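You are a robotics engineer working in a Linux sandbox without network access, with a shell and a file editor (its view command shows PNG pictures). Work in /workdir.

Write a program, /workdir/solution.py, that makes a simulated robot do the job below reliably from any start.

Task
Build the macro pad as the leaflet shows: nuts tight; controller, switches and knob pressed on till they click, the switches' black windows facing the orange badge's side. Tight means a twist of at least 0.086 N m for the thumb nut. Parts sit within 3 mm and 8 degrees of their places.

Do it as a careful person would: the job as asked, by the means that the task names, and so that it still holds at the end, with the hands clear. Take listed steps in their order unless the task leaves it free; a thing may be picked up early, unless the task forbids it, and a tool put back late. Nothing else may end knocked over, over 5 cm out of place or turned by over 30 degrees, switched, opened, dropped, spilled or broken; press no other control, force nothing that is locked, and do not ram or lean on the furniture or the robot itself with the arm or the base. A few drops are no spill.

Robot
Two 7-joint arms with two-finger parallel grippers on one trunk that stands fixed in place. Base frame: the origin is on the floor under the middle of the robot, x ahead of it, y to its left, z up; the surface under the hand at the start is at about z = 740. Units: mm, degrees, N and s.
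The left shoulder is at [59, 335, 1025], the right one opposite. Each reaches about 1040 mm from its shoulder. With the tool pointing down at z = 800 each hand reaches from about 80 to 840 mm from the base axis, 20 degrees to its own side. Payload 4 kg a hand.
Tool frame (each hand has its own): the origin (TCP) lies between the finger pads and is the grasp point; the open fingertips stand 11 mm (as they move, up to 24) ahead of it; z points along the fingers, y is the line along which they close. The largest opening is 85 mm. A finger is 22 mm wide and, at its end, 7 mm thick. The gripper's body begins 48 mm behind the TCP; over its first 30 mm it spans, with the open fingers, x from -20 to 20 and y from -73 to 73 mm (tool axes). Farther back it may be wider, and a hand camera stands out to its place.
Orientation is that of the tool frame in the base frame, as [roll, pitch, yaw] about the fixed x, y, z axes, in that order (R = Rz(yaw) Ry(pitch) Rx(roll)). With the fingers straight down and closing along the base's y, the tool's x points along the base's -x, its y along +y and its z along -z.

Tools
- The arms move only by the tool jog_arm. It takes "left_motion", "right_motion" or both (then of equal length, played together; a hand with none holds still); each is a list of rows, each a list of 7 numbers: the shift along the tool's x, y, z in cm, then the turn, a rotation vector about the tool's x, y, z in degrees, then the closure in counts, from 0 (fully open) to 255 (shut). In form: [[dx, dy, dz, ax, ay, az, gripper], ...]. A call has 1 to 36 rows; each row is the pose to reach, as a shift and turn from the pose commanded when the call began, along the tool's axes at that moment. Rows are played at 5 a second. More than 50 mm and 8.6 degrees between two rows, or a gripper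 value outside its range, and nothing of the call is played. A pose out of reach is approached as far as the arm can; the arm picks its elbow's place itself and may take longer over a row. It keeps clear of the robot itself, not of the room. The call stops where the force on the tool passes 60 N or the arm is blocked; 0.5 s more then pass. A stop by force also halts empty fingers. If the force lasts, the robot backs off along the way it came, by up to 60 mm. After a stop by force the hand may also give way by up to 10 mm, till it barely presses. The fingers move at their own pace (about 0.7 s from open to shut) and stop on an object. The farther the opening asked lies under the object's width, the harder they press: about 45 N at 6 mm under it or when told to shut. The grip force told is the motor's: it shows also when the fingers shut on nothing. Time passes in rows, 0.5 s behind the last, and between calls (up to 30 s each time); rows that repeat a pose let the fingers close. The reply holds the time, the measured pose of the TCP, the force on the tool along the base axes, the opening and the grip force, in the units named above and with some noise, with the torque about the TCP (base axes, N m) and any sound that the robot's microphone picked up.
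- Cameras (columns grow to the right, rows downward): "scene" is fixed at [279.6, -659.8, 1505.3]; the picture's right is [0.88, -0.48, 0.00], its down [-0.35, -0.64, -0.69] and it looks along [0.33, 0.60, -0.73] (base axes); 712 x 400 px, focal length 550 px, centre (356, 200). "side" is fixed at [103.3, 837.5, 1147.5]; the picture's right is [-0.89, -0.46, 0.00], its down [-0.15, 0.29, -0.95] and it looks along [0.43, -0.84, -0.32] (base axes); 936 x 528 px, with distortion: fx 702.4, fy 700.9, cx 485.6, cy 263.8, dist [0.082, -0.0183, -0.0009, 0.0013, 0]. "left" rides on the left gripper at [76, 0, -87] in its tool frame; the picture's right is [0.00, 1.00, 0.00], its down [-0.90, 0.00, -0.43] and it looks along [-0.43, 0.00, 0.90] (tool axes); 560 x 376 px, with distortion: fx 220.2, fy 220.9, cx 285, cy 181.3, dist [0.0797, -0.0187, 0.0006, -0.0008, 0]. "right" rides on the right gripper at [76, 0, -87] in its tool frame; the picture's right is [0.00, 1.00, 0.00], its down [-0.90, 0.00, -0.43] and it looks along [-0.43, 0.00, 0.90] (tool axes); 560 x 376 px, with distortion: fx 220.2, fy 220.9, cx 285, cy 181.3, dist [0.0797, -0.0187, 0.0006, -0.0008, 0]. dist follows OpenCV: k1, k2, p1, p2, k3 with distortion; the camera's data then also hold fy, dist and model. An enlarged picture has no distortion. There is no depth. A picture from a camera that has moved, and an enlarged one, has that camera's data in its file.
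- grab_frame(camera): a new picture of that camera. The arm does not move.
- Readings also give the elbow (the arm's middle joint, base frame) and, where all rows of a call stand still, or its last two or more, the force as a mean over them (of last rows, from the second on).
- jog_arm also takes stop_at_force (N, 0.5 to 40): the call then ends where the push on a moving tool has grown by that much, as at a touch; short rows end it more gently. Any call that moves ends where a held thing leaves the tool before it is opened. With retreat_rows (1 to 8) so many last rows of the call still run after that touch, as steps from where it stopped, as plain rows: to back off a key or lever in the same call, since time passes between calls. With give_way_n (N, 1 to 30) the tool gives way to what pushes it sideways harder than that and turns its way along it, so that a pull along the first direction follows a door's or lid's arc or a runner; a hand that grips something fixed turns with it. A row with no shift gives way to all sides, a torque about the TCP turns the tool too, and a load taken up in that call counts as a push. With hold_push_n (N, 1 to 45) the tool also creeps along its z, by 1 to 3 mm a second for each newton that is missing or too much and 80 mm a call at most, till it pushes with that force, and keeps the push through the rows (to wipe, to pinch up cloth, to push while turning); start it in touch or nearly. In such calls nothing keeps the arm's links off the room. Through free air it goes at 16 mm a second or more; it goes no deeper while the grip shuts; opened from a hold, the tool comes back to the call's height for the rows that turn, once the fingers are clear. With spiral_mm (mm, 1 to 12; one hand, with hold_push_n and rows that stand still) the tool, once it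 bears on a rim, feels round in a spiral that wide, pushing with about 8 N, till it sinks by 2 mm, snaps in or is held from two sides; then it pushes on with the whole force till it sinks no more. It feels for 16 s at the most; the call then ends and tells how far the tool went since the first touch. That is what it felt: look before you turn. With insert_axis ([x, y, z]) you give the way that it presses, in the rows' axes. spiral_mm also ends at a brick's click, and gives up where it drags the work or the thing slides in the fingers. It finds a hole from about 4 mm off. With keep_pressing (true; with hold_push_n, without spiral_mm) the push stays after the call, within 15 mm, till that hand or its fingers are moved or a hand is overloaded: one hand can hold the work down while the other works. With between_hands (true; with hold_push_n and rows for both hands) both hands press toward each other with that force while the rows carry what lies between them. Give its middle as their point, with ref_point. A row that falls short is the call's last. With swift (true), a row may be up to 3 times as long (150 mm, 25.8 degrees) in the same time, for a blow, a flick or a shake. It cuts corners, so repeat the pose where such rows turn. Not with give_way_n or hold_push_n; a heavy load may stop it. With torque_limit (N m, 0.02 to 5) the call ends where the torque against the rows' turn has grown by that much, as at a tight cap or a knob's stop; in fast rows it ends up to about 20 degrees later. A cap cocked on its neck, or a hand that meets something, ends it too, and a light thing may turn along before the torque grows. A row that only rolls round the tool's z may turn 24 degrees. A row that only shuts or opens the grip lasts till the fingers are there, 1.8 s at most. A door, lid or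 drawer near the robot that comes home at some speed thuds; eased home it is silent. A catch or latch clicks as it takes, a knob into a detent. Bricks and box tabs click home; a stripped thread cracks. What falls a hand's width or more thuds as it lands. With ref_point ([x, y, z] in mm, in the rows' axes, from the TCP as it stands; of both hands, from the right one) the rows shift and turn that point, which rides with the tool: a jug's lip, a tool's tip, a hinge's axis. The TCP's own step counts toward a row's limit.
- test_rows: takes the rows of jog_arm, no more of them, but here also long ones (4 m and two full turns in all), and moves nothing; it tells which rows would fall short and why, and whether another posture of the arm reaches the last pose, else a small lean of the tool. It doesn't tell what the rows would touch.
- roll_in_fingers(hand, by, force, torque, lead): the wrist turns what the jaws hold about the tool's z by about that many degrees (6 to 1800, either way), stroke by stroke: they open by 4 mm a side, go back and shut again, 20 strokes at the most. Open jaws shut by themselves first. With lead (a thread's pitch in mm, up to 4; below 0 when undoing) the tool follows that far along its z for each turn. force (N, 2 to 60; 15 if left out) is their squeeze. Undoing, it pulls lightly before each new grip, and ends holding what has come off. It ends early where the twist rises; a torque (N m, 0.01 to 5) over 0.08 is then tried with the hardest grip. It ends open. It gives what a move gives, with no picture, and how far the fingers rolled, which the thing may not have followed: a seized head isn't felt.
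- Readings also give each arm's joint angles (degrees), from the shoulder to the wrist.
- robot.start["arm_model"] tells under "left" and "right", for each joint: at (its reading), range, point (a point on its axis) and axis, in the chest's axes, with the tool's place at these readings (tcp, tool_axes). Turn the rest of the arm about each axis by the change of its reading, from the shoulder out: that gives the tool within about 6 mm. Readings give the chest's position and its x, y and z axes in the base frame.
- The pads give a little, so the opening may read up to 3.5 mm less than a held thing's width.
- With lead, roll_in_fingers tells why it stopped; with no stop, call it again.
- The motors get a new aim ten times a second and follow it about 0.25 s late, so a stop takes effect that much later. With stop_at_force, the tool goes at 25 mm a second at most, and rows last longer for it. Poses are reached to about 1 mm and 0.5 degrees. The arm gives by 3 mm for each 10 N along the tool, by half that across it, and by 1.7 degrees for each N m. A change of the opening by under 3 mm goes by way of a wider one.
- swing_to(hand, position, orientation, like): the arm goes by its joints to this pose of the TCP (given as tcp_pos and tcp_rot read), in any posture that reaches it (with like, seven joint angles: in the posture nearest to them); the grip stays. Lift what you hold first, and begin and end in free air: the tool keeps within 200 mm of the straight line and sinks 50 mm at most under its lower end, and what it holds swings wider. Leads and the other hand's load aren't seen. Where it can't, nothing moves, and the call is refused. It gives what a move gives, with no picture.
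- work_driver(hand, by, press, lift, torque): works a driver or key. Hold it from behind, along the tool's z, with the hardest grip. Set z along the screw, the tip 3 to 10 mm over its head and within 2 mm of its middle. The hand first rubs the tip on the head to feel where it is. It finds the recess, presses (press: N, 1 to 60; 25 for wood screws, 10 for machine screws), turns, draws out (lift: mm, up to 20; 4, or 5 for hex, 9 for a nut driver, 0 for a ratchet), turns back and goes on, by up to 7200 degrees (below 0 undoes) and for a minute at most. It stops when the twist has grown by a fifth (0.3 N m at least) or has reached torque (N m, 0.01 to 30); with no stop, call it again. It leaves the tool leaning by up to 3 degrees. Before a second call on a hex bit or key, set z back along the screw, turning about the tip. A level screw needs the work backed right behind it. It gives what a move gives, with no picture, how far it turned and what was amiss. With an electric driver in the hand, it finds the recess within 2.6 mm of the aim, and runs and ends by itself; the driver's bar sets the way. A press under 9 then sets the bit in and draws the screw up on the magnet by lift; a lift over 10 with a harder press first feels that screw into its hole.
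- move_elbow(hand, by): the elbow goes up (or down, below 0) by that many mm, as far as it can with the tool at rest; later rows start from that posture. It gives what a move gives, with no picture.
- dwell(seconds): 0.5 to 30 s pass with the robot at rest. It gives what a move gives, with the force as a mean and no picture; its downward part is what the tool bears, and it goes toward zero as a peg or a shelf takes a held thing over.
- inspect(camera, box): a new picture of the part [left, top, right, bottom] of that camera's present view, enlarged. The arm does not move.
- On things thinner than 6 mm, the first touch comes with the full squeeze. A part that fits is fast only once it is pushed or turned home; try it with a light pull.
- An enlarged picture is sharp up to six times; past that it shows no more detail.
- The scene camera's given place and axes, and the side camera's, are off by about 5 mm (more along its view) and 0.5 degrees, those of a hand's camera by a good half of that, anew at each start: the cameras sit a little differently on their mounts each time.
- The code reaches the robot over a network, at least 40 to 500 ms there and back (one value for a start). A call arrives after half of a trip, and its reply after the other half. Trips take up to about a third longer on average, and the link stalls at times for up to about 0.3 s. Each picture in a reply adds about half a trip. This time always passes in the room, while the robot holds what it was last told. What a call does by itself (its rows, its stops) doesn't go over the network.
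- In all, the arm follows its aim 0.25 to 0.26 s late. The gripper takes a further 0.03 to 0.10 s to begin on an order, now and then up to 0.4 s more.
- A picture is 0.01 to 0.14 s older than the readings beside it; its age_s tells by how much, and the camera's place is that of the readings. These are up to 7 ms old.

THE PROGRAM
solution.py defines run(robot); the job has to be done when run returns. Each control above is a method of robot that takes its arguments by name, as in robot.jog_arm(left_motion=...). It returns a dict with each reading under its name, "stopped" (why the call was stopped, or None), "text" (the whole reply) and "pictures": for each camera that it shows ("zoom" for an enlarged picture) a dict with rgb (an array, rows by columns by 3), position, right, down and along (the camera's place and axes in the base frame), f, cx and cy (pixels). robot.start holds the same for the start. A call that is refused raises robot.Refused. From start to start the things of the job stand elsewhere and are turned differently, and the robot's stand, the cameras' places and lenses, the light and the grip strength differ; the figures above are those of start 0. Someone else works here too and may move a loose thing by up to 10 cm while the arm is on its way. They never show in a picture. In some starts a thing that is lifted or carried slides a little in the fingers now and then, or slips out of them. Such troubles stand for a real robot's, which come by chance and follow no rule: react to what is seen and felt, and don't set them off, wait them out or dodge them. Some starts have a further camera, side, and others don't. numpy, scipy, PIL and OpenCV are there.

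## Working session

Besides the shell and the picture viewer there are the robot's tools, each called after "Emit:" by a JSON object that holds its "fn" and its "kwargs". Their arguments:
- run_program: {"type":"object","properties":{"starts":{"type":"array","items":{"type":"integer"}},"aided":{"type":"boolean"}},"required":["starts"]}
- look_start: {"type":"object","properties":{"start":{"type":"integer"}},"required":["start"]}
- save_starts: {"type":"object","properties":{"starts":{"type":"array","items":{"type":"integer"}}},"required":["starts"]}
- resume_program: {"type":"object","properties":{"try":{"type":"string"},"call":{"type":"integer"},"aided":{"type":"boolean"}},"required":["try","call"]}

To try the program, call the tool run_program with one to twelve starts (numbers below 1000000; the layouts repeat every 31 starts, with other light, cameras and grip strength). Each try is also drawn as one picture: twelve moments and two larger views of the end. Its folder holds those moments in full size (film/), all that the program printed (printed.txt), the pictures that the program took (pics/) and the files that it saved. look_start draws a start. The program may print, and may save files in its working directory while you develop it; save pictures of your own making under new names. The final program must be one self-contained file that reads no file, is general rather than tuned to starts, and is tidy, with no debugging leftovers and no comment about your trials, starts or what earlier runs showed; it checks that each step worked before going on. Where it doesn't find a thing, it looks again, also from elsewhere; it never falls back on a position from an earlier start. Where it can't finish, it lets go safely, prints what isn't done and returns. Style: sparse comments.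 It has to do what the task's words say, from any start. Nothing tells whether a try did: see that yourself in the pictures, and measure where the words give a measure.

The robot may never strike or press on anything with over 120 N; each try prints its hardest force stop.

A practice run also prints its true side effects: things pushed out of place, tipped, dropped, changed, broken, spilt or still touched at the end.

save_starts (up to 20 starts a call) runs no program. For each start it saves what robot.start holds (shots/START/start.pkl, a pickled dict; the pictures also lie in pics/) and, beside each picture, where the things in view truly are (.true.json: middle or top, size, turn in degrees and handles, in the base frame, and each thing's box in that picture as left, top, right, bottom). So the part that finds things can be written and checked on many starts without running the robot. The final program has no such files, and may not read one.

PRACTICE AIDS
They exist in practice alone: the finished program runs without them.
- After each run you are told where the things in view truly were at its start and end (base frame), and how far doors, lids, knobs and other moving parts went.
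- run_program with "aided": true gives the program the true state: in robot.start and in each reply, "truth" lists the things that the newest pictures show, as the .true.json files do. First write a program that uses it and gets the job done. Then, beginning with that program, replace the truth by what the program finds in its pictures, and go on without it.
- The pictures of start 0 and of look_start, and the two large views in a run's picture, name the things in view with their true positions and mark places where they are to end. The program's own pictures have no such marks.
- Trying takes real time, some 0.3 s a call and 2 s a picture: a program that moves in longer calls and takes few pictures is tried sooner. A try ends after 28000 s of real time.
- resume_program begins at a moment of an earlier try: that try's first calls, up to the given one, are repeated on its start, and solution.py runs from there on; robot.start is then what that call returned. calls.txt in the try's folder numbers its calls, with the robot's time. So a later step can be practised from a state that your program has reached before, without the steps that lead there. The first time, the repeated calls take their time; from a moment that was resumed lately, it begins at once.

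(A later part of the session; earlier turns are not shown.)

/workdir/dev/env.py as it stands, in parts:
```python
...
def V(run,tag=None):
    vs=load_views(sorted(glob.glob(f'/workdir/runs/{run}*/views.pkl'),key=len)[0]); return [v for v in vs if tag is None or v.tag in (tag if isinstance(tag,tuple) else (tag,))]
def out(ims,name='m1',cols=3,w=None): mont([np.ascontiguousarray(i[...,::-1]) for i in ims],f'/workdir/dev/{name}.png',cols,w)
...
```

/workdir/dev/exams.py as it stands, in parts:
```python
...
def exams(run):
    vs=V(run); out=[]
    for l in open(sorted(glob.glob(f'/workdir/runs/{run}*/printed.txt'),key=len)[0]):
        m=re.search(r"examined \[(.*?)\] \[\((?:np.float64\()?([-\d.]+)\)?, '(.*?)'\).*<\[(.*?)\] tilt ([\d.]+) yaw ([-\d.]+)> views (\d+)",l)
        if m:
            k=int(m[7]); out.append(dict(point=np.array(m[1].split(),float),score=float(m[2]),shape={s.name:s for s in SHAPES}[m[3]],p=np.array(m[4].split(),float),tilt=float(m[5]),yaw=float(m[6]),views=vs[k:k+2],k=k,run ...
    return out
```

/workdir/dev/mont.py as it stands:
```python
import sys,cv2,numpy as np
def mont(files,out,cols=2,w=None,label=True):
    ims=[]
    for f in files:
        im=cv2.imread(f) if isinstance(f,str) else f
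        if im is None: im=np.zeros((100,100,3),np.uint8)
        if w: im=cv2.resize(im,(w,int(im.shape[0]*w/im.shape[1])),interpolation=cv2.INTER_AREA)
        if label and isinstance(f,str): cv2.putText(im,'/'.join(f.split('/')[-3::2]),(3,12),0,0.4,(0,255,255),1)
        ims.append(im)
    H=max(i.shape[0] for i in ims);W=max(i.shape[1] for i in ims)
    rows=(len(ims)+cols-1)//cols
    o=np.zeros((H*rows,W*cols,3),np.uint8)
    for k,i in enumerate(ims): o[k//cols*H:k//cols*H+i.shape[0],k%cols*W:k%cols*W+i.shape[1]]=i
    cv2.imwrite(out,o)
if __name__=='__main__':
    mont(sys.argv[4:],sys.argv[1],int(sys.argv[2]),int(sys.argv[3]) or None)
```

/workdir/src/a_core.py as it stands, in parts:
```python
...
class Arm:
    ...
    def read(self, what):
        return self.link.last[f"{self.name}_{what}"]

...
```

```bash
cd /workdir; awk '/STEP 5/{f=1} f' runs/037_start2/printed.txt | sed 's/np.float64//g' | cut -c1-220 | head -60; for s in 41 5 12; do grep "TROUBLE\|fingertips" runs/037_start$s/printed.txt | cut -c1-120; done
```

```text
[83 118s] STEP 5 circuit board call 83
[87 122s] circuit board <[596.46 289.84 751.2 ] tilt 0.1 yaw -80.5> scores [0.92, 0.57] from guess [ 0.25  0.07 -0.27]
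[87 122s] grip left final cost 0.0 5.34 lean 0.14 at [ 0.   0.  -3.3] crowd 0.01
[91 131s] took False -0.7 opening 56.0 force 32.8 off [0.38 0.2  0.7 ]
[94 136s] held <[0.08 0.05 0.22] tilt 0.3 yaw -0.1> 0.89 7 pad <[ 0.33  0.5  -0.01] tilt 0.0 yaw 0.0> 0.92 view 33
[102 144s] lowered <[-0.23  1.59 13.22] tilt 0.2 yaw -0.1>
[105 147s] held <[-0.02  0.02 -0.05] tilt 0.1 yaw 0.0> 0.9 1 pad <[ 0.25  0.49 -0.01] tilt 0.0 yaw -0.1> 0.92 view 34
[109 154s] lowered <[ 0.15 -0.51  3.68] tilt 0.2 yaw -0.1>
[115 160s] laid <[ 0.27 -0.56 -1.06] tilt 1.4 yaw -0.2> 0.91 ends [-0.61 -1.52]
[115 160s] STEP 6 spacer frame call 115
[119 164s] spacer frame <[512.6  275.61 750.87] tilt 0.7 yaw -80.4> scores [0.96, 0.76] from guess [-0.01  0.12 -0.41]
[119 164s] grip left final cost 0.0 4.63 lean 0.73 at [ 0.    0.   -2.13] crowd 0.0
[124 173s] took False -0.35 opening 55.9 force 30.6 off [-0.56 -0.83  0.15]
[127 178s] held <[-0.29 -0.17  1.01] tilt 1.1 yaw 0.2> 0.86 7 pad <[ 0.92 -0.68  0.02] tilt 0.0 yaw 0.1> 0.9 view 39
[128 180s]    SLIP stopped in row 3 (left hand): the held thing left the tool; the commanded pose i [[471.6, 108.3, 814.2], [357.3, -446.5, 927.9]]
spacer frame: the spacer frame slipped out of the fingers
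[128 180s] TROUBLE the spacer frame slipped out of the fingers
[155 207s] pad <[ 0.51 -0.51 -0.12] tilt 0.0 yaw 0.0> 0.83
[155 207s] spacer frame chart (0.78, 0.88, <[469.46  40.98 745.88] tilt 3.8 yaw 179.7>)
[159 211s] spacer frame <[469.72  40.81 744.88] tilt 3.9 yaw 179.7> scores [0.93, 0.74] from guess [ 0.26 -0.17 -1.  ]
[159 211s] switch plate chart (0.71, 0.84, <[764.02 317.91 751.81] tilt 1.0 yaw -80.2>)
[159 211s] grip left final cost 2.72 24.59 lean 9.45 at [-12.     0.    -2.13] crowd 0.27
[161 215s] took True 8.37 opening 65.1 force 0.1 off [ 1.89 -0.8  -8.17]
spacer frame: the fingers did not get the spacer frame
[163 217s] TROUBLE the fingers did not get the spacer frame
[190 245s] pad <[ 0.32 -0.71 -0.12] tilt 0.0 yaw -0.1> 0.84
[190 245s] spacer frame chart (0.8, 0.88, <[469.42  40.98 745.57] tilt 3.5 yaw 179.6>)
[194 250s] spacer frame <[469.55  41.04 745.06] tilt 4.0 yaw 179.7> scores [0.92, 0.71] from guess [ 0.13  0.07 -0.51]
[194 250s] switch plate chart (0.71, 0.82, <[763.95 317.95 751.98] tilt 1.0 yaw -80.4>)
[194 250s] grip left moving cost 40.0 42.05 lean 4.0 at [-81.85   5.    -1.8 ] crowd 0.0
[196 256s] took True 2.52 opening 28.9 force 0.1 off [-1.65 -0.97 -2.59]
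spacer frame: the fingers did not get the spacer frame
[198 258s] TROUBLE the fingers did not get the spacer frame
[225 285s] pad <[ 0.49 -0.52 -0.11] tilt 0.0 yaw 0.2> 0.83
[225 285s] spacer frame chart (0.78, 0.84, <[469.54  41.22 745.79] tilt 3.6 yaw 179.6>)
[229 290s] spacer frame <[469.55  41.1  744.84] tilt 4.0 yaw 179.7> scores [0.93, 0.7] from guess [ 0.01 -0.12 -0.95]
[229 290s] switch plate chart (0.7, 0.86, <[764.3  317.75 751.82] tilt 1.0 yaw -80.4>)
[229 290s] grip left final cost 2.72 49.3 lean 3.59 at [-12.     0.    -2.13] crowd 0.11
[231 294s] took True 8.55 opening 64.4 force 0.0 off [ 0.04 -1.27 -8.56]
spacer frame: the fingers did not get the spacer frame
[233 296s] TROUBLE the fingers did not get the spacer frame
[260 322s] pad <[ 0.43 -0.36 -0.12] tilt 0.0 yaw -0.0> 0.82
[260 322s] spacer frame chart (0.78, 0.86, <[469.5   41.18 745.45] tilt 3.5 yaw 179.7>)
[264 326s] spacer frame <[469.71  41.   744.85] tilt 3.7 yaw 179.7> scores [0.93, 0.71] from guess [ 0.21 -0.18 -0.59]
[264 326s] switch plate chart (0.71, 0.82, <[763.86 317.97 751.73] tilt 1.0 yaw -80.4>)
[264 326s] grip left moving cost 47.72 54.79 lean 6.39 at [52.    0.   -2.13] crowd 0.08
[267 333s] took True 0.97 opening 55.7 force 29.6 off [-0.22 -0.15 -2.43]
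[270 341s] set down -0.47 lean 7.98 opening 55.7
[276 347s] spacer frame <[513.46 275.19 751.12] tilt 0.8 yaw -80.7> scores [0.94, 0.71] from guess [ 0.86 -0.41 -0.58]
[276 347s] grip left final cost 0.0 2.6 lean 0.84 at [ 0.    0.   -2.13] crowd 0.0
[279 352s] took False -0.81 opening 55.9 force 30.4 off [-0.39 -1.27  0.61]
[282 357s] held <[ 0.03 -0.01  0.31] tilt 0.7 yaw 0.0> 0.92 1 pad <[ 0.44  0.81 -0.01] tilt 0.0 yaw 0.0> 0.9 view 110
[290 366s] lowered <[-0.11 -0.01  7.55] tilt 0.2 yaw -0.2>
[296 372s] laid <[-0.13  0.69  4.92] tilt 3.2 yaw 0.0> 0.94 ends [9.42 0.41]
[304 383s] laid <[0.24 0.25 4.64] tilt 3.3 yaw 0.3> 0.95 ends [9.1  0.16]
[312 393s] laid <[-0.56  0.08  4.8 ] tilt 3.6 yaw 0.3> 0.93 ends [9.43 0.16]
spacer frame: the spacer frame does not lie flat on the stack
[316 400s] TROUBLE the spacer frame does not lie flat on the stack
[343 428s] pad <[ 0.48  0.79 -0.02] tilt 0.0 yaw -0.2> 0.27
[343 428s] spacer frame chart (0.75, 0.92, <[468.44 110.03 761.67] tilt 3.0 yaw 179.6>)
[137 178s] TROUBLE the switch plate slipped out of the fingers
[173 218s] TROUBLE the fingers did not get the switch plate
[211 262s] TROUBLE the switch plate slipped out of the fingers
[262 333s] TROUBLE the switch plate slipped out of the fingers
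[263 334s] TROUBLE the left hand did not get there: stopped in row 1 (left hand): the held thing left the tool; the comm
[383 467s] TROUBLE test sink
[418 508s] pressed with the fingertips -0.5 1
[438 531s] TROUBLE test sink
[474 575s] pressed with the fingertips 0.0 1
[490 594s] TROUBLE test sink
[525 632s] pressed with the fingertips 0.1 1
[569 699s] TROUBLE test sink
[604 738s] pressed with the fingertips 0.1 1
[211 277s] TROUBLE test sink
[247 318s] pressed with the fingertips -0.5 1
[266 347s] TROUBLE test sink
[301 383s] pressed with the fingertips -0.5 1
[344 446s] TROUBLE test sink
[379 483s] pressed with the fingertips -0.5 1
[398 510s] TROUBLE test sink
[434 548s] pressed with the fingertips -0.4 1
[231 321s] TROUBLE test sink
[267 369s] pressed with the fingertips -0.6 1
[289 395s] TROUBLE test sink
[324 438s] pressed with the fingertips 0.0 1
[345 472s] TROUBLE test sink
[380 512s] pressed with the fingertips -0.4 1
[401 539s] TROUBLE test sink
[436 581s] pressed with the fingertips -0.2 1
```

```bash
cd /workdir && grep "laid" runs/037_start2/printed.txt | cut -c1-100 | tail -25; cat > /tmp/t.py <<'E'
exec(open('/workdir/dev/env.py').read())
vs=V('037_start2')
out([vs[n].rgb for n in (35,36,111,112,len(vs)-2,len(vs)-1)],cols=2)
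E
python3 /tmp/t.py; sed -n 286,306p runs/037_start2/calls.txt | cut -c1-250; grep -h "laid" runs/0[23]*/printed.txt | awk '{print}' | sed 's/.*ends \[//; s/\]//' | awk '{m=$1>$2?$1:$2; if(m>1.6) c++; n++} END{print n,c}'
```

```text
[578 709s] laid <[-0.4   0.41  4.89] tilt 3.4 yaw 0.2> 0.96 ends [9.49 0.28]
[586 720s] laid <[0.15 0.88 9.04] tilt 1.2 yaw 0.7> 0.91 ends [ 7.33 10.76]
[594 729s] laid <[-0.08  1.09  9.04] tilt 1.2 yaw 0.6> 0.91 ends [ 7.39 10.69]
[633 768s] laid <[-0.43  1.53  9.31] tilt 1.3 yaw 0.7> 0.92 ends [ 7.52 11.1 ]
[653 790s] laid <[-0.01  0.51  4.86] tilt 3.5 yaw 0.0> 0.95 ends [9.67 0.04]
[661 801s] laid <[ 0.29 -1.05  9.32] tilt 1.3 yaw -0.5> 0.93 ends [ 7.71 10.92]
[669 809s] laid <[ 0.03 -1.09  9.17] tilt 1.6 yaw -0.4> 0.92 ends [ 7.27 11.07]
[708 851s] laid <[0.01 0.34 5.  ] tilt 3.3 yaw 0.0> 0.95 ends [9.59 0.39]
[716 862s] laid <[0.13 0.14 4.88] tilt 3.2 yaw 0.2> 0.94 ends [9.33 0.41]
[724 872s] laid <[0.06 0.04 4.65] tilt 3.2 yaw 0.4> 0.96 ends [9.13 0.16]
[753 908s] laid <[ 0.24 -0.12  4.72] tilt 3.3 yaw -0.2> 0.94 ends [9.3  0.13]
[761 919s] laid <[-0.01  0.47  4.68] tilt 3.4 yaw 0.2> 0.96 ends [ 9.44 -0.09]
[769 928s] laid <[0.18 0.01 4.66] tilt 3.2 yaw -0.1> 0.96 ends [9.07 0.23]
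[808 970s] laid <[-0.05  0.23  4.92] tilt 3.5 yaw -0.2> 0.95 ends [ 9.83 -0.01]
[816 981s] laid <[-0.    0.48  4.47] tilt 3.5 yaw 0.2> 0.96 ends [ 9.22 -0.29]
[824 990s] laid <[ 0.07 -0.16  4.74] tilt 3.5 yaw 0.4> 0.95 ends [ 9.48 -0.01]
[850 1022s] laid <[-0.46  0.87  4.96] tilt 3.3 yaw 0.2> 0.95 ends [9.55 0.36]
[858 1034s] laid <[ 0.2  -0.88  9.34] tilt 1.4 yaw -0.8> 0.93 ends [ 7.83 10.85]
[866 1042s] laid <[ 0.33 -0.77  9.51] tilt 1.4 yaw -0.6> 0.9 ends [ 7.51 11.52]
[905 1082s] laid <[-0.05 -0.37  9.44] tilt 1.3 yaw -1.0> 0.9 ends [ 7.61 11.27]
[913 1093s] laid <[ 0.16 -0.63  9.45] tilt 1.7 yaw -0.8> 0.9 ends [ 7.44 11.47]
[921 1102s] laid <[-0.3  -0.39  9.26] tilt 1.5 yaw -0.7> 0.93 ends [ 7.61 10.91]
[945 1132s] laid <[-0.31  0.69  5.02] tilt 3.1 yaw -0.0> 0.96 ends [9.37 0.65]
[953 1143s] laid <[-0.01  0.9   4.69] tilt 3.3 yaw -0.2> 0.95 ends [9.28 0.09]
[961 1152s] laid <[0.46 0.82 5.32] tilt 3.4 yaw 0.1> 0.95 ends [9.99 0.63]
286 361.4 s jog_arm
287 362.4 s jog_arm
288 363.4 s jog_arm
289 364.4 s jog_arm
290 365.9 s jog_arm
291 367.1 s jog_arm
292 368.1 s jog_arm
293 369.9 s jog_arm
294 370.0 s inspect
295 371.7 s jog_arm
296 371.8 s inspect
297 375.2 s jog_arm
298 376.4 s jog_arm
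299 378.7 s jog_arm
300 379.4 s jog_arm
301 381.1 s jog_arm
302 381.1 s inspect
303 382.8 s jog_arm
304 382.9 s inspect
305 385.0 s jog_arm
306 386.2 s jog_arm
228 47
```

View /workdir/dev/m1.png

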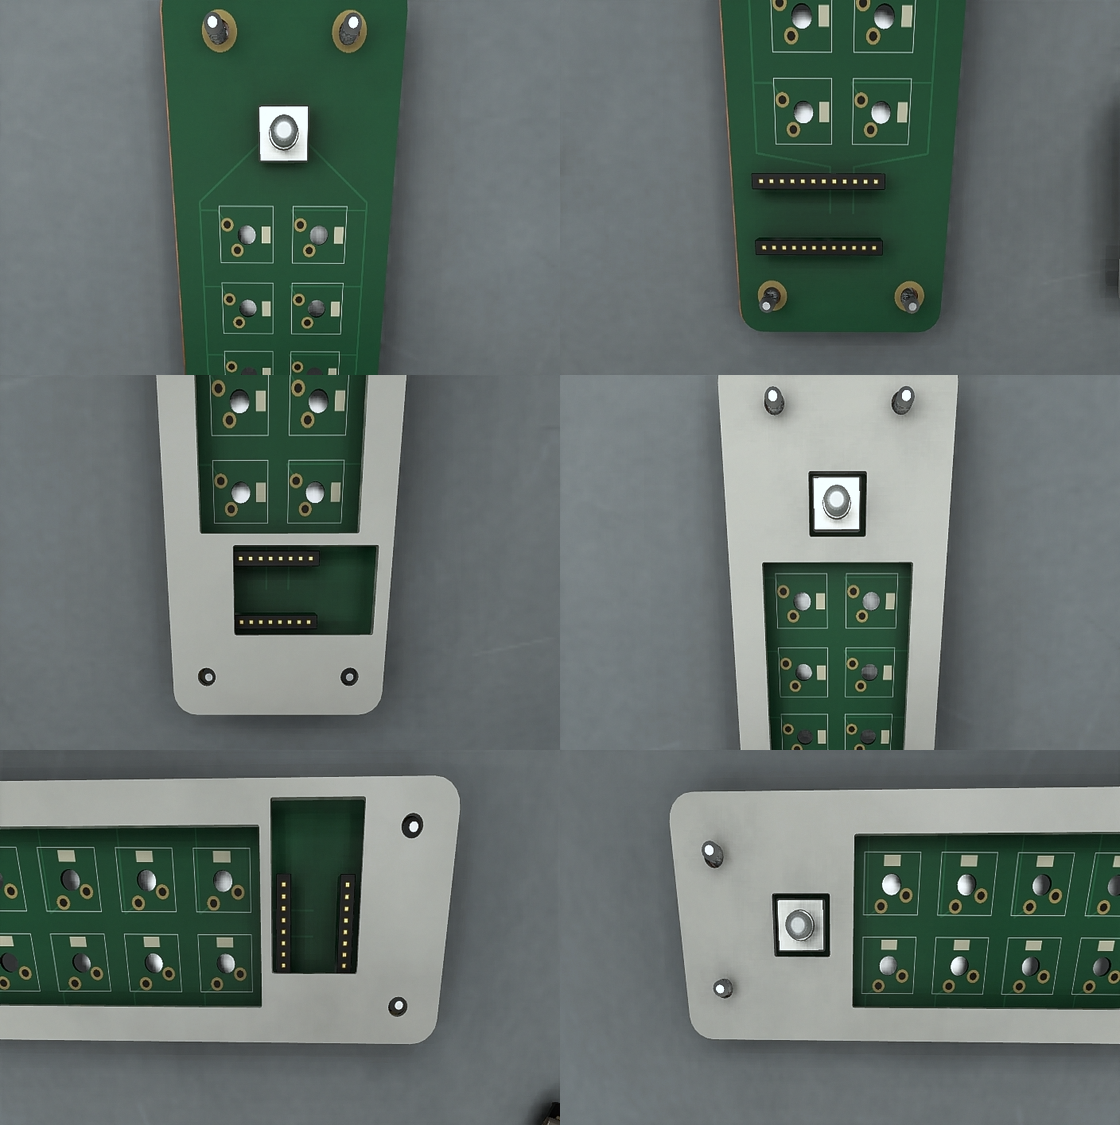

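```bash
cd /workdir && for f in runs/0[23]*/printed.txt; do n=$(grep -c "TROUBLE the \(bottom frame\|circuit board\|spacer frame\|switch plate\|steel base\) slipped" $f); m=$(grep -c "TROUBLE the .* slipped" $f); echo -n "$(basename $(dirname $f) | sed 's/_start/:/') $n/$m; "; done; echo; grep -h -B3 -A8 "TROUBLE the \(bottom frame\|circuit board\|spacer frame\|switch plate\|steel base\) slipped" runs/0[23]*/printed.txt | grep "SLIP\|scores\|TROUBLE the .*slipped\|held" | sed 's/stopped in//; s/the held thing.*pose i//' | cut -c1-150; cat src/e_grips.py | sed -n 1,48p; sed -n '/^class Flat/,/^def layers/p' src/b_fit.py
```

```text
020:36 0/0; 020:39 0/0; 020:40 0/0; 020:44 0/0; 021:0 0/0; 021:13 0/0; 021:3 0/0; 021:7 2/2; 022:0 0/0; 023:7 0/0; 024:7 0/0; 025:0 1/3; 025:13 2/2; 025:3 0/1; 025:7 1/1; 026:10 0/0; 026:2 1/1; 027:1 0/1; 027:10 0/0; 027:12 0/0; 027:5 0/0; 028:1 0/0; 028:13 1/3; 028:5 0/0; 028:9 0/0; 029:0 0/0; 029:6 0/0; 029:8 0/0; 029:9 0/0; 030:11 0/0; 030:3 2/5; 030:7 1/3; 030:9 0/0; 031:3 0/0; 031:38 0/0; 031:7 0/0; 031:9 0/0; 032:0 0/1; 032:14 1/1; 032:4 0/0; 032:7 0/1; 033:14 0/0; 033:15 1/3; 033:6 0/2; 033:8 0/0; 034:32 0/4; 034:33 1/3; 034:43 1/4; 034:44 0/0; 035:36 0/0; 035:41 0/1; 035:44 0/0; 035:8 0/0; 036:12 0/0; 036:2 1/1; 036:41 1/3; 036:7 1/1; 037:12 0/0; 037:2 1/1; 037:41 3/3; 037:5 0/0; 
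[60 124s] TROUBLE the steel base slipped out of the fingers
[84 171s] steel base <[700.75  26.07 739.71] tilt 0.1 yaw 60.8> scores [0.61, 0.54] from guess [ 0.64 -0.09  1.01]
[89 185s] TROUBLE the steel base slipped out of the fingers
[113 232s] steel base <[580.46  55.25 739.53] tilt 0.0 yaw 61.6> scores [0.7, 0.47] from guess [0.23 0.26 1.34]
[113 218s]    SLIP  row 8 (left hand):  [[464.3, 56.5, 828.7], [358.8, -445.2, 931.1]]
[113 218s] TROUBLE the spacer frame slipped out of the fingers
[141 265s] spacer frame <[441.95  79.83 746.26] tilt 4.4 yaw -83.2> scores [0.96, 0.79] from guess [ 0.05 -0.06 -0.58]
[148 281s] held <[ 0.05 -0.04  0.45] tilt 0.7 yaw -0.6> 0.9 1 pad <[0.59 0.14 0.01] tilt 0.0 yaw -0.2> 0.85 view 54
[80 163s]    SLIP  row 15 (left hand): the held thing left the tool; the commanded pose  [[485.5, 81.7, 828.0], [360.4, -445.3, 930.5]]
[80 163s] TROUBLE the bottom frame slipped out of the fingers
[108 204s] bottom frame <[499.96 100.89 745.74] tilt 3.6 yaw 176.6> scores [0.96, 0.76] from guess [-0.07  0.17  0.29]
[159 299s]    SLIP  row 19 (left hand): the held thing left the tool; the commanded pose  [[384.4, 37.5, 828.9], [359.2, -444.6, 928.4]]
[159 299s] TROUBLE the spacer frame slipped out of the fingers
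[187 339s] spacer frame <[377.72  45.72 764.91] tilt 3.3 yaw 140.7> scores [0.12, 0.11, 0.15, 0.11, 0.11, 0.12] from guess [-8.98  6.91 12.81]
[215 380s] spacer frame <[328.67  52.21 748.71] tilt 6.5 yaw 139.0> scores [0.95, 0.72] from guess [ 0.03 -0.2   0.13]
[61 131s]    SLIP  row 7 (left hand):  [[561.2, 63.4, 826.3], [359.6, -443.4, 929.7]]
[61 131s] TROUBLE the steel base slipped out of the fingers
[85 179s] steel base <[694.17  29.64 740.15] tilt 0.0 yaw 61.2> scores [0.87, 0.78] from guess [-0.48  0.08  1.8 ]
[131 200s]    SLIP  row 6 (left hand):  [[724.4, 273.6, 827.3], [359.9, -445.0, 929.0]]
[131 200s] TROUBLE the switch plate slipped out of the fingers
[159 235s] switch plate <[725.93 288.19 751.85] tilt 0.2 yaw -89.7> scores [0.91, 0.7] from guess [-0.07  0.01 -0.14]
[167 248s] held <[-0.56 -0.13 -0.63] tilt 0.4 yaw 0.3> 0.91 2 pad <[ 0.66 -0.25  0.  ] tilt 0.0 yaw 0.3> 0.92 view 59
[126 231s] held <[ 0.32 -0.17  0.23] tilt 0.2 yaw 0.0> 0.9 7 pad <[ 0.1   0.3  -0.01] tilt 0.0 yaw 0.0> 0.85 view 40
[127 233s]    SLIP  row 3 (left hand):  [[434.6, 41.2, 804.0], [358.1, -444.3, 930.2]]
[127 233s] TROUBLE the spacer frame slipped out of the fingers
[157 274s] spacer frame <[464.42  54.17 756.38] tilt 37.2 yaw 118.1> scores [0.95, 0.68] from guess [ 1.31  5.79 12.53]
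[171 299s] spacer frame <[545.04 245.5  751.67] tilt 0.4 yaw 82.5> scores [0.93, 0.74] from guess [ 0.89 -0.72 -0.03]
[114 204s]    SLIP  row 16 (left hand): the held thing left the tool; the commanded pose  [[477.8, 164.5, 828.5], [358.9, -444.9, 929.0]]
[114 204s] TROUBLE the circuit board slipped out of the fingers
[144 247s] circuit board <[509.9  174.71 747.28] tilt 15.3 yaw -12.6> scores [0.03, 0.02, 0.03, 0.02, 0.03, 0.02, 0.02, 0.02, 0.03, 0.02, 0.02, 0.02, 
[174 290s] circuit board <[563.87 233.59 740.  ] tilt 0.4 yaw -8.2> scores [0.94, 0.54] from guess [ 0.11  0.25 -0.48]
[191 330s]    SLIP  row 18 (left hand): the held thing left the tool; the commanded pose  [[449.9, 140.9, 827.9], [358.2, -445.8, 929.7]]
[191 330s] TROUBLE the circuit board slipped out of the fingers
[221 372s] circuit board <[463.18 158.63 745.57] tilt 12.8 yaw -32.7> scores [0.92, 0.58] from guess [ 0.44  0.16 -0.82]
[196 388s]    SLIP  row 11 (left hand): the held thing left the tool; the commanded pose  [[343.4, 147.5, 829.2], [358.9, -445.2, 930.0]]
[196 388s] TROUBLE the switch plate slipped out of the fingers
[226 435s] switch plate <[468.46 191.69 757.51] tilt 12.5 yaw 94.5> scores [0.92, 0.75] from guess [ 0.1   0.36 -0.11]
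[133 222s]    SLIP  row 16 (left hand): the held thing left the tool; the commanded pose  [[418.6, 88.4, 826.6], [359.6, -446.4, 929.5]]
[133 222s] TROUBLE the spacer frame slipped out of the fingers
[163 260s] spacer frame <[425.65 115.57 757.4 ] tilt 25.3 yaw -170.9> scores [0.95, 0.67] from guess [-0.67 -0.49 19.17]
[169 272s] held <[-0.09 -0.06  0.46] tilt 0.7 yaw 0.0> 0.92 1 pad <[ 0.39 -0.54 -0.02] tilt 0.0 yaw 0.1> 0.84 view 59
[85 134s]    SLIP  row 7 (left hand):  [[484.2, 131.0, 826.3], [358.6, -442.4, 929.1]]
[85 134s] TROUBLE the circuit board slipped out of the fingers
[115 171s] circuit board <[358.65 119.99 739.55] tilt 0.1 yaw 100.7> scores [0.95, 0.6] from guess [-0.22  0.05 -0.62]
[132 234s]    SLIP  row 7 (left hand):  [[676.5, 231.2, 827.8], [358.0, -445.8, 928.9]]
[132 234s] TROUBLE the switch plate slipped out of the fingers
[162 276s] switch plate <[689.7  245.76 749.87] tilt 5.9 yaw -104.6> scores [0.85, 0.72] from guess [-0.02  0.5   0.26]
[168 289s] held <[ 0.35  0.12 -0.41] tilt 0.2 yaw -0.3> 0.97 1 pad <[ 0.72 -0.06  0.03] tilt 0.0 yaw 0.1> 0.96 view 60
[65 92s] held <[-0.06 -0.11 -0.42] tilt 0.2 yaw 0.0> 0.96 1 pad <[0.08 0.18 0.  ] tilt 0.0 yaw 0.0> 0.9 view 28
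[66 94s]    SLIP  row 3 (left hand):  [[470.0, 65.8, 797.9], [357.3, -443.7, 929.6]]
[66 94s] TROUBLE the bottom frame slipped out of the fingers
[67 95s]    SLIP  row 1 (left hand):  [[470.4, 65.6, 798.7], [357.4, -443.7, 929.6]]
bottom frame: the left hand did not get there:  row 1 (left hand): s now the measured one
[67 95s] TROUBLE the left hand did not get there:  row 1 (left hand): s now the measured one
[97 126s] bottom frame <[469.56  69.78 768.47] tilt 0.1 yaw -1.3> scores [0.96, 0.78] from guess [0.13 0.33 0.52]
[141 195s]    SLIP  row 16 (left hand): the held thing left the tool; the commanded pose  [[482.1, 46.3, 828.9], [358.4, -447.1, 925.7]]
[141 195s] TROUBLE the switch plate slipped out of the fingers
[172 226s] switch plate <[500.1   70.13 757.77] tilt 29.3 yaw -165.3> scores [0.92, 0.7] from guess [0.15 0.06 0.27]
[178 236s] held <[-0.26  0.55  0.11] tilt 1.0 yaw 0.7> 0.95 1 pad <[-0.57 -0.09 -0.01] tilt 0.0 yaw -0.3> 0.93 view 60
[189 247s] held <[ 0.01 -0.   -0.04] tilt 0.4 yaw 0.0> 0.94 1 pad <[-0.21 -0.23 -0.01] tilt 0.0 yaw -0.2> 0.92 view 61
[109 147s] TROUBLE the spacer frame slipped out of the fingers
[110 148s]    SLIP  row 4 (left hand):  [[420.8, 274.0, 836.3], [358.9, -444.5, 930.8]]
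spacer frame: the left hand did not get there:  row 4 (left hand): s now the measured one
[110 148s] TROUBLE the left hand did not get there:  row 4 (left hand): s now the measured one
[141 177s] spacer frame <[426.29 260.27 751.88] tilt 0.9 yaw -78.5> scores [0.95, 0.75] from guess [ 0.5   0.45 -0.67]
[79 149s] held <[-2.98  0.05  0.5 ] tilt 15.3 yaw 0.8> 0.19 7 pad <[ 0.23  0.6  -0.  ] tilt 0.0 yaw 0.3> 0.79 view 30
[80 151s]    SLIP  row 1 (left hand):  [[342.6, 150.8, 829.5], [359.4, -445.5, 929.5]]
[80 151s] TROUBLE the bottom frame slipped out of the fingers
[113 203s] bottom frame <[328.73 157.   740.2 ] tilt 3.0 yaw 63.0> scores [0.93, 0.8] from guess [0.33 0.35 0.66]
[127 178s] held <[-0.29 -0.17  1.01] tilt 1.1 yaw 0.2> 0.86 7 pad <[ 0.92 -0.68  0.02] tilt 0.0 yaw 0.1> 0.9 view 39
[128 180s]    SLIP  row 3 (left hand):  [[471.6, 108.3, 814.2], [357.3, -446.5, 927.9]]
[128 180s] TROUBLE the spacer frame slipped out of the fingers
[159 211s] spacer frame <[469.72  40.81 744.88] tilt 3.9 yaw 179.7> scores [0.93, 0.74] from guess [ 0.26 -0.17 -1.  ]
[137 178s]    SLIP  row 10 (left hand): the held thing left the tool; the commanded pose  [[496.8, 133.6, 828.8], [357.8, -445.2, 930.3]]
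[137 178s] TROUBLE the switch plate slipped out of the fingers
[168 208s] switch plate <[518.06 150.88 739.54] tilt 0.5 yaw -125.6> scores [0.92, 0.77] from guess [0.07 0.03 0.02]
[210 261s] held <[0.81 0.03 0.38] tilt 0.5 yaw -0.1> 0.94 1 pad <[ 0.42 -0.02 -0.  ] tilt 0.0 yaw -0.2> 0.98 view 77
[211 262s]    SLIP  row 3 (left hand):  [[521.8, 53.5, 801.3], [360.6, -444.1, 929.5]]
[211 262s] TROUBLE the switch plate slipped out of the fingers
[242 295s] switch plate <[534.18  14.93 755.73] tilt 34.4 yaw -132.8> scores [0.94, 0.75] from guess [-0.03  0.44 -0.21]
[255 318s] switch plate <[425.76 259.13 751.91] tilt 1.7 yaw 101.8> scores [0.88, 0.74] from guess [ 0.66 -0.47  0.11]
[261 331s] held <[ 0.63 -0.18 -0.28] tilt 0.7 yaw -0.0> 0.96 1 pad <[-0.23  0.01  0.02] tilt 0.0 yaw 0.0> 0.97 view 97
[262 333s]    SLIP  row 3 (left hand):  [[507.3, 38.9, 796.6], [359.6, -446.2, 932.5]]
[262 333s] TROUBLE the switch plate slipped out of the fingers
[263 334s]    SLIP  row 1 (left hand):  [[507.7, 38.5, 797.1], [359.6, -446.2, 932.5]]
switch plate: the left hand did not get there:  row 1 (left hand): s now the measured one
[263 334s] TROUBLE the left hand did not get there:  row 1 (left hand): s now the measured one
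[295 368s] switch plate <[506.64  39.45 764.44] tilt 2.8 yaw -131.3> scores [0.89, 0.75] from guess [ 0.25  0.18 -0.55]


# ---------------------------------------------------------------- ways to take hold

# A final grip is one from which the part can be mounted; point is the part's own point between the fingers.
# In a grounded one the fingertips rest on the table.
Grip = namedtuple("Grip", "cost tool point width final grounded", defaults=[False])
LEANS = np.arange(-52, 39, 3)
UPWARD = np.array([tool_down(0, lean)[2] for lean in LEANS])
FINGER_ENDS = np.array([(-10.5, 0, 23.5), (10.5, 0, 23.5)])
SPARE_OPENING = 8.5


def finger_points(opening):
    tip = tip_ahead(opening)
    return np.array([(x, s * (opening / 2 + y), tip - back) for back in (0, 6, 14) for y in (1, 4, 7.5)
                     for x in (-11, -5.5, 0, 5.5, 11) for s in (-1, 1)])


def body_points(opening):
    return np.vstack([box(19, opening / 2 + 31, (tip_ahead(opening) - 42, -55)), box(37, 37, (-85,)), box((70, 99), 15, (-85,)),
                      box((-58, -40), 30, (-85, -130)), box((60, 85), 45, (-145, -175)), drum((55, -190), (65, -300), sides=8)])


def reach_down(R, point, width, floor):
    """The tool's pose with its fingertips at the point, held back to clear the floor, and by how much."""
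    lowest = point[2] - 11 * abs(R[2, 0]) - (width / 2 + 7) * abs(R[2, 1])
    back = max(floor - lowest, 0) / max(-R[2, 2], 0.2)
    return Pose(point - R[:, 2] * (tip_ahead(width) + back), R), back


def release_costs(shape, held):
    """For each of the tool's leans, how bad it is to let the held part go there: by its tilt and by its drop."""
    tilts = np.degrees(np.arccos(np.clip(UPWARD @ held.R[:, 2], -1, 1)))
    drops = (UPWARD @ held(shape.corners).T).min(1) - (UPWARD @ FINGER_ENDS.T).min(1)
    return np.interp(tilts, *shape.hold.tumble) + 3 * np.maximum(drops, 0) + 0.02 * np.abs(LEANS)


def final_grips(shape, pose, floor):
    hold = shape.hold
    for way in range(0, 360, 15 if shape.round else 180) if pose.tilt < 42 else ():
        tool, back = reach_down(pose.R @ tool_down(hold.closing + way), pose(hold.tips), hold.width, floor + 0.5)
        if back < 0.8:
            yield Grip(0.0, tool, vec(*hold.tips), hold.width, True)


def moving_grips(shape, pose, floor):
    """Grips across a level axis, about which the part can be turned upright."""
class Flat:
    """Edges on level faces. Each mark: a point, the way out across the edge, its cue and the height of the wall below it."""

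    def __init__(self, marks, colour=None):
        self.marks, self.colour = np.array(marks), colour
        self.middle = vec(0, 0, np.median(self.marks[:, 2]))

    def outline(self, eye):
        at, out = self.marks[:, :3], np.c_[self.marks[:, 3:5], np.zeros(len(self.marks))]
        sight = unit(at - eye)
        keep = (-(sight * out).sum(1) * self.marks[:, 6] < 0.12) & (sight[:, 2] < -0.3)
        across = unit(np.cross(sight, np.cross(EZ, out)))
        across *= np.sign((across * out).sum(1))[:, None]
        return at[keep], across[keep], self.marks[keep, 5].astype(int)


def ring(x, y, r, sides=16):
    return [(vec(x, y) + r * n, n) for n in drum((1, 0), sides=sides)[:, :2]]


def border(x, y, half_x, half_y, corner):
    sides = ((vec(1, 0), half_y, half_x), (vec(-1, 0), half_y, half_x), (vec(0, 1), half_x, half_y), (vec(0, -1), half_x, half_y))
    return [(vec(x, y) + n * out + n[::-1] * s, n) for n, half, out in sides
            for s in np.linspace(corner - half, half - corner, int((half - corner) / 1.5) + 1)]


def spots(places, z, radius, sides=16):
    """Marks for round spots that are brighter than their surroundings."""
    return [(*p, z, *n, BY_LIGHT, 0) for x, y in places for p, n in ring(x, y, radius, sides)]


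class Sheet(Flat):
    """A plate. Each handle: where the fingertips go, the way they close, and the width and top of what they meet."""

    def __init__(self, name, colour, seat, thick, cue, windows=(), holes=(), prints=(), handles=(), bevel=0.0):
        marks = [(*p, thick, *n, cue, thick) for p, n in border(0, 0, HALF_LENGTH - bevel, HALF_WIDTH - bevel, 6 - bevel)]
        for x, y, w, h in windows:
            marks += [(*p, thick, *-n, cue, thick) for p, n in border(x, y, w / 2, h / 2, 1)]
        for x, y in holes:
            marks += [(*p, thick, *-n, BY_LIGHT if prints else cue, thick) for p, n in ring(x, y, 2.4)]
        super().__init__(marks + list(prints), colour)
        self.name, self.seat, self.thick = name, seat, thick
        self.hollow = max([(w / 2, h / 2) for x, y, w, h in windows if w > 50], default=(0, 0))
        self.corners = box(HALF_LENGTH, HALF_WIDTH, (0, thick))
        self.solids = [Solid(self.corners, HIDDEN)]
        across = (0, 12, -12, 22, -22) if thick > 8 else (0, 12, -12, 30, -30, 52, -52, 66, -66)
        self.handles = [(vec(x, 0, max(0.65 * thick - 4.4, -3.3)), 0, 2 * HALF_WIDTH, thick) for x in across] + list(handles)


def beyond(pose, points):
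    """How far points lie outside the outline of a plate at this pose."""
    local = np.abs(pose.inv()(points))
    return np.maximum(local[..., 0] - HALF_LENGTH, local[..., 1] - HALF_WIDTH)


def finger_solids(opening):
    tip, gap = tip_ahead(opening), opening / 2 - 0.8
    return [Solid(corners * vec(1, s, 1), HIDDEN) for s in (-1, 1)
            for corners in (box(12, (gap, gap + 9), (-22, tip + 1)), box(19, (gap - 3, gap + 32), (-60, tip - 36)))
            ] + [Solid(box(21, 60, (-90, -44)), HIDDEN)]


def unblocked(view, points, blockers=()):
    free = view.margin(view.project(points)) > 4
    if view.tool is not None:
        if "fingers" not in view.cache:
            view.cache["fingers"] = finger_solids(view.opening)
        blockers = [*blockers, (view.tool, view.cache["fingers"])]
    for pose, solids in blockers:
        back = pose.inv()
        eye = back(view.pos)
        rays = back(points) - eye
        for solid in solids:
            free &= solid.entry(eye, rays) > 1
    return free


def edge_gaps(shape, pose, view, reach, blockers=()):
    """For each visible edge point: how far off the picture shows the edge, and how clearly."""
    at, across, cue = shape.outline(pose.inv()(view.pos))
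    at, across = pose(at), across @ pose.R.T
    keep = unblocked(view, at, blockers)
    at, across, cue = at[keep], across[keep], cue[keep]
    if not len(at):
        return at, across, np.zeros(0), np.zeros(0)
    pixel = norm(pose(shape.middle) - view.pos) / view.f[0]
    step = max(0.5 * pixel, reach / 14)
    span = max(1, int(round(1.3 * pixel / step)))
    n = int(math.ceil(max(reach, 1.5 * pixel) / step)) + span + 1
    s = np.arange(-n, n + 1) * step
    profile = view.sample(at[:, None] + across[:, None] * s[:, None], layers(view, shape.colour))[0]
    drop = profile[:, :-2 * span] - profile[:, 2 * span:]
    s = s[span:-span]
    cue = cue[:, None]
    shift = np.abs(drop[..., 2])
    clear = np.where(cue == BY_COLOUR, drop[..., 0] / 0.35, np.where(cue == BY_LIGHT, drop[..., 1], np.abs(drop[..., 1])) / 0.16)
    clear = np.maximum(clear, 0)
    sharp = np.where(cue == BY_COLOUR, np.minimum(clear, 1) * (0.5 + shift + 0.3 * clear), np.sqrt(clear * (shift + 0.02)))
    best = (sharp / (sharp + 2.0) * np.exp(-0.5 * (s / (1.2 * s[-1])) ** 2))[:, 1:-1].argmax(1) + 1
    rows = np.arange(len(at))
    low, mid, high = (sharp[rows, best + k] for k in (-1, 0, 1))
    gap = s[best] + step * np.clip(0.5 * (high - low) / np.maximum(2 * mid - low - high, 1e-6), -1, 1)
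    return at, across, gap, np.minimum(clear[rows, best], 1)


def refine(shape, pose, views, reaches=(2.0, 1.2, 0.7, 0.5, 0.4), prior=None, blockers=()):
    """Fits the pose to the pictures. The prior is a pose and its doubts: three in mm, three in degrees, in its own axes."""
    score = 0.0
    for reach in reaches:
        found = [edge_gaps(shape, pose, view, reach, blockers) for view in views]
        at, across, gap, clear = (np.concatenate(part) for part in zip(*found))
        if len(at) < 10:
            return pose, 0.0
        pixel = np.concatenate([np.full(len(f[0]), norm(pose.p - v.pos) / v.f[0]) for f, v in zip(found, views)])
        pivot = pose(shape.middle)
        J = np.c_[across, np.cross(at - pivot, across) * math.pi / 180]
        H0, g0 = np.diag(1 / vec(4, 4, 4, 15, 15, 15) ** 2), np.zeros(6)
        if prior is not None:
            A = np.kron(np.eye(2), prior[0].R.T) / np.asarray(prior[1], float)[:, None]
            H0 = H0 + A.T @ A
            g0 = A.T @ A @ np.r_[prior[0](shape.middle) - pivot, rotvec(prior[0].R @ pose.R.T)]
        x = np.zeros(6)
        for scale in (reach, reach / 2, reach / 4, reach / 4):
            w = clear / (1 + ((gap - J @ x) / np.maximum(scale, 0.6 * pixel)) ** 2) ** 2 / (0.25 + pixel) ** 2
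            x = np.linalg.solve(J.T @ (J * w[:, None]) + H0, J.T @ (w * gap) + g0)
        R = turn(x[3:]) @ pose.R
        pose = Pose(pivot + x[:3] - R @ shape.middle, R)
        score = float(np.mean(clear * np.exp(-0.5 * ((gap - J @ x) / (0.12 + 0.7 * pixel)) ** 2)))
    return pose, score


def best_fit(fits):
    return max(fits, key=lambda fit: fit[1])


class Patch:
    """The surroundings of a point as one camera sees them, for comparing with drawn shapes."""

    def __init__(self, view, point, colour, half, step, blockers=()):
        self.view, self.point, self.step = view, point, step
        self.n = int(half / step)
        self.sight = unit(point - view.pos)
        u = unit(np.cross(view.axes[1], self.sight))
        self.axes = np.array([u, np.cross(self.sight, u)])
        s = np.arange(-self.n, self.n + 1) * step
        self.grid = point + s[None, :, None] * self.axes[0] + s[:, None, None] * self.axes[1]
        seen = view.sample(self.grid, layers(view, colour))[0]
        self.free = unblocked(view, self.grid.reshape(-1, 3), blockers).reshape(self.grid.shape[:2])
        if "built" in view.cache:
            self.free &= view.sample(self.grid, view.cache["built"])[0] == 0
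        self.paint, light = seen[..., 0], seen[..., 1]
        rim = np.hypot(*np.meshgrid(s, s)) > 0.75 * half
        around = light[rim & self.free & (self.paint < 0.3)]
        ground = np.percentile(around, 35) if len(around) else light.max()
        self.dark = np.clip((ground - light - 0.12) / np.clip(0.45 * (ground - 3.5), 0.18, 0.5), 0, 1) * (1 - self.paint)
        self.bright = np.clip((light - ground + 0.1) / 0.3, 0, 1)
        pit = np.clip((cv2.morphologyEx(light, cv2.MORPH_CLOSE, disc(int(3.6 / step))) - light - 0.1) / 0.25, 0, 1)
        self.gain = {PAINT: 2 * self.paint - 1, FACE: 2 * self.paint - 1, PIT: 7 * pit - 2,
                     DARK: 1.5 * self.dark - 0.8 - 0.7 * self.paint, BRIGHT: 2 * self.bright - 0.7}
        self.gain = {k: (g * self.free).astype(np.float32) for k, g in self.gain.items()}

    def draw(self, shape, pose, n):
        image = np.zeros((2 * n + 1, 2 * n + 1), np.uint8)
        eye = pose.inv()(self.view.pos)
        distance = norm(self.point - self.view.pos)
        order = sorted(shape.solids, key=lambda s: -abs(s.corners[:, 2].mean() - eye[2]))
        for solid in order:
            d = pose(solid.corners) - self.view.pos
            uv = d @ self.axes.T * (distance / (d @ self.sight))[:, None] / self.step + n
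            cv2.fillConvexPoly(image, cv2.convexHull((uv * 16).astype(np.int32)), solid.shade, shift=4)
        return image

    def fit(self, shape, R):
        """How well the shape, turned by R, fits with its middle at each place of the patch."""
        n = min(int(shape.radius / self.step), self.n - 1)
        image = self.draw(shape, Pose(self.point - R @ shape.middle, R), n)
        fit = sum(cv2.matchTemplate(self.gain[k], (image == k).astype(np.float32), cv2.TM_CCORR)
                  for k in self.gain if (image == k).any())
        return fit * self.step ** 2

    def best(self, shape, R):
        fit = self.fit(shape, R)
        row, col = np.unravel_index(fit.argmax(), fit.shape)
        return float(fit[row, col]), self.point + (vec(col, row) - len(fit) // 2) * self.step @ self.axes

    def best_of(self, shape, R, points):
        fit, d = self.fit(shape, R), points - self.view.pos
        uv = d @ self.axes.T * (norm(self.point - self.view.pos) / (d @ self.sight))[:, None] / self.step + len(fit) // 2
        fit = cv2.remap(cv2.dilate(fit, disc(1)), *uv.T[..., None].astype(np.float32), cv2.INTER_LINEAR, borderValue=-200).ravel()
        return float(fit.max()), points[fit.argmax()]


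def agreement(shape, pose, view, blockers=()):
    """From 1, where the picture shows the shape's colours and no more of them, down to 0."""
    patch = Patch(view, pose(shape.middle), shape.colour, shape.radius + 5, 0.4, blockers)
    back = pose.inv()
    shade = shape.cast(back(view.pos), back(patch.grid.reshape(-1, 3)))[0].reshape(patch.free.shape)
    inside = np.isin(shade, (PAINT, DARK, BRIGHT, FACE)) & patch.free
    halo = grow(shade != AIR, 4) & ~grow(shade != AIR, 1) & patch.free
    right = np.choose(shade, [0, patch.paint, np.maximum(patch.dark, 0.4 - patch.paint), patch.bright, 0, 0, patch.paint])
    return float((right[inside].sum() - patch.paint[halo].sum()) / max(inside.sum(), 100))


def attitudes(shape, upright):
    """Orientations to try, about 15 degrees apart."""
    tilts = (15, 30, 50, 72, 90, 110, 125, 140, 160, 180) if shape.folds > 1 else (25, 90, 180)
    for tilt in (0,) if upright else tilts:
        flat = tilt in (0, 180)
        for heading in (0,) if flat else range(0, 360, 15 if shape.folds > 1 else 30):
            for spin in range(0, 360 // shape.folds, 12 if flat else 45):
                yield rz(heading) @ turn([tilt, 0, 0]) @ rz(spin)


def variants(shape, pose):
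    """Poses that look much alike."""
    if shape.folds == 4:
        turns = [rz(90 * k) for k in range(4)]
    else:
        turns = [np.eye(3), turn([180, 0, 0]) if shape.round else rz(180)]
    return [pose @ Pose(shape.middle - R @ shape.middle, R) for R in turns]


def merit(shape, pose, views, blockers=()):
    edges = []
    for view in views:
        _, _, gap, clear = edge_gaps(shape, pose, view, 0.5, blockers)
        edges += list(clear * np.exp(-0.5 * (gap / 0.3) ** 2))
    sharp = 0.5 + (sum(edges) - 0.5 * len(edges)) / (0.6 * len(edges) + 30 * len(views))
    return 0.5 * sharp + 0.5 * float(np.mean([agreement(shape, pose, view, blockers) for view in views]))


def recess_evidence(shape, pose, views):
    """Above zero where the pictures show the shape's recess in its place, below where they show none."""
    evidence = 0.0
    for view in views if shape.recess else ():
        normal, *places = shape.recess
        inside, around = (view.sample(pose(points)[None], light_map(view))[0] for points in places)
        facing = float(pose.R @ unit(normal) @ unit(view.pos - pose(places[0][0])))
        darker = np.clip((np.median(around) - np.percentile(inside, 25)) / 0.5, 0, 1)
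        evidence += np.clip((facing - 0.15) / 0.3, 0, 1) * (darker - 0.4)
    return evidence


def recognise(shape, point, views, table, upright):
    """The pose of such a part near the point, from a view from above and a slanted one, and its merit."""
    above, aslant = (Patch(view, point, shape.colour, shape.radius + more, 0.6) for view, more in zip(views, (8, 20)))
    tried = []
    for R in attitudes(shape, upright):
        first, middle = above.best(shape, R)
        heights = table + ((shape.middle - shape.corners) @ R[2]).max() + np.arange(-1.5, 36, 0.7)
        ray = middle - views[0].pos
        second, middle = aslant.best_of(shape, R, views[0].pos + ray * ((heights - views[0].pos[2]) / ray[2])[:, None])
        tried.append((first + second, Pose(middle - R @ shape.middle, R)))
    starts = []
    for _, pose in sorted(tried, key=lambda t: -t[0]):
        if len(starts) < 5 and all(angle(pose.R[:, 2], other.R[:, 2]) > 22 for other in starts):
            starts.append(pose)

    def polish(poses, reaches):
        poses = [refine(shape, pose, views, reaches, (pose, (9, 9, 9, 0.5, 0.5, 30)) if upright else None)[0] for pose in poses]
        sunk = [max(table - 1.5 - pose(shape.corners)[:, 2].min(), 0) for pose in poses]
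        return sorted(((merit(shape, pose, views) - 0.03 * depth, pose) for pose, depth in zip(poses, sunk)), key=lambda t: -t[0])

    rough = polish(starts, (2.0, 1.5, 1.0, 0.6))
    fine = polish([alike for _, pose in rough[:2] for alike in variants(shape, pose)], (1.5, 1.0, 0.6, 0.4))
    score, pose = max(fine, key=lambda fit: fit[0] + 0.12 * recess_evidence(shape, fit[1], views))
    return pose, score


def identify(shapes, point, views, table):
    """Ranks the shapes by how well each explains the thing at the point: (merit, shape, pose)."""
    best = {}
    for upright in (True, False):
        for shape in shapes:
            pose, score = recognise(shape, point, views, table, upright)
            score += 0.04 * upright
            if shape not in best or score > best[shape][0]:
                best[shape] = score, shape, pose
            if score > (0.905 if upright else 0.8):
                return sorted(best.values(), key=lambda t: -t[0])
    return sorted(best.values(), key=lambda t: -t[0])
```

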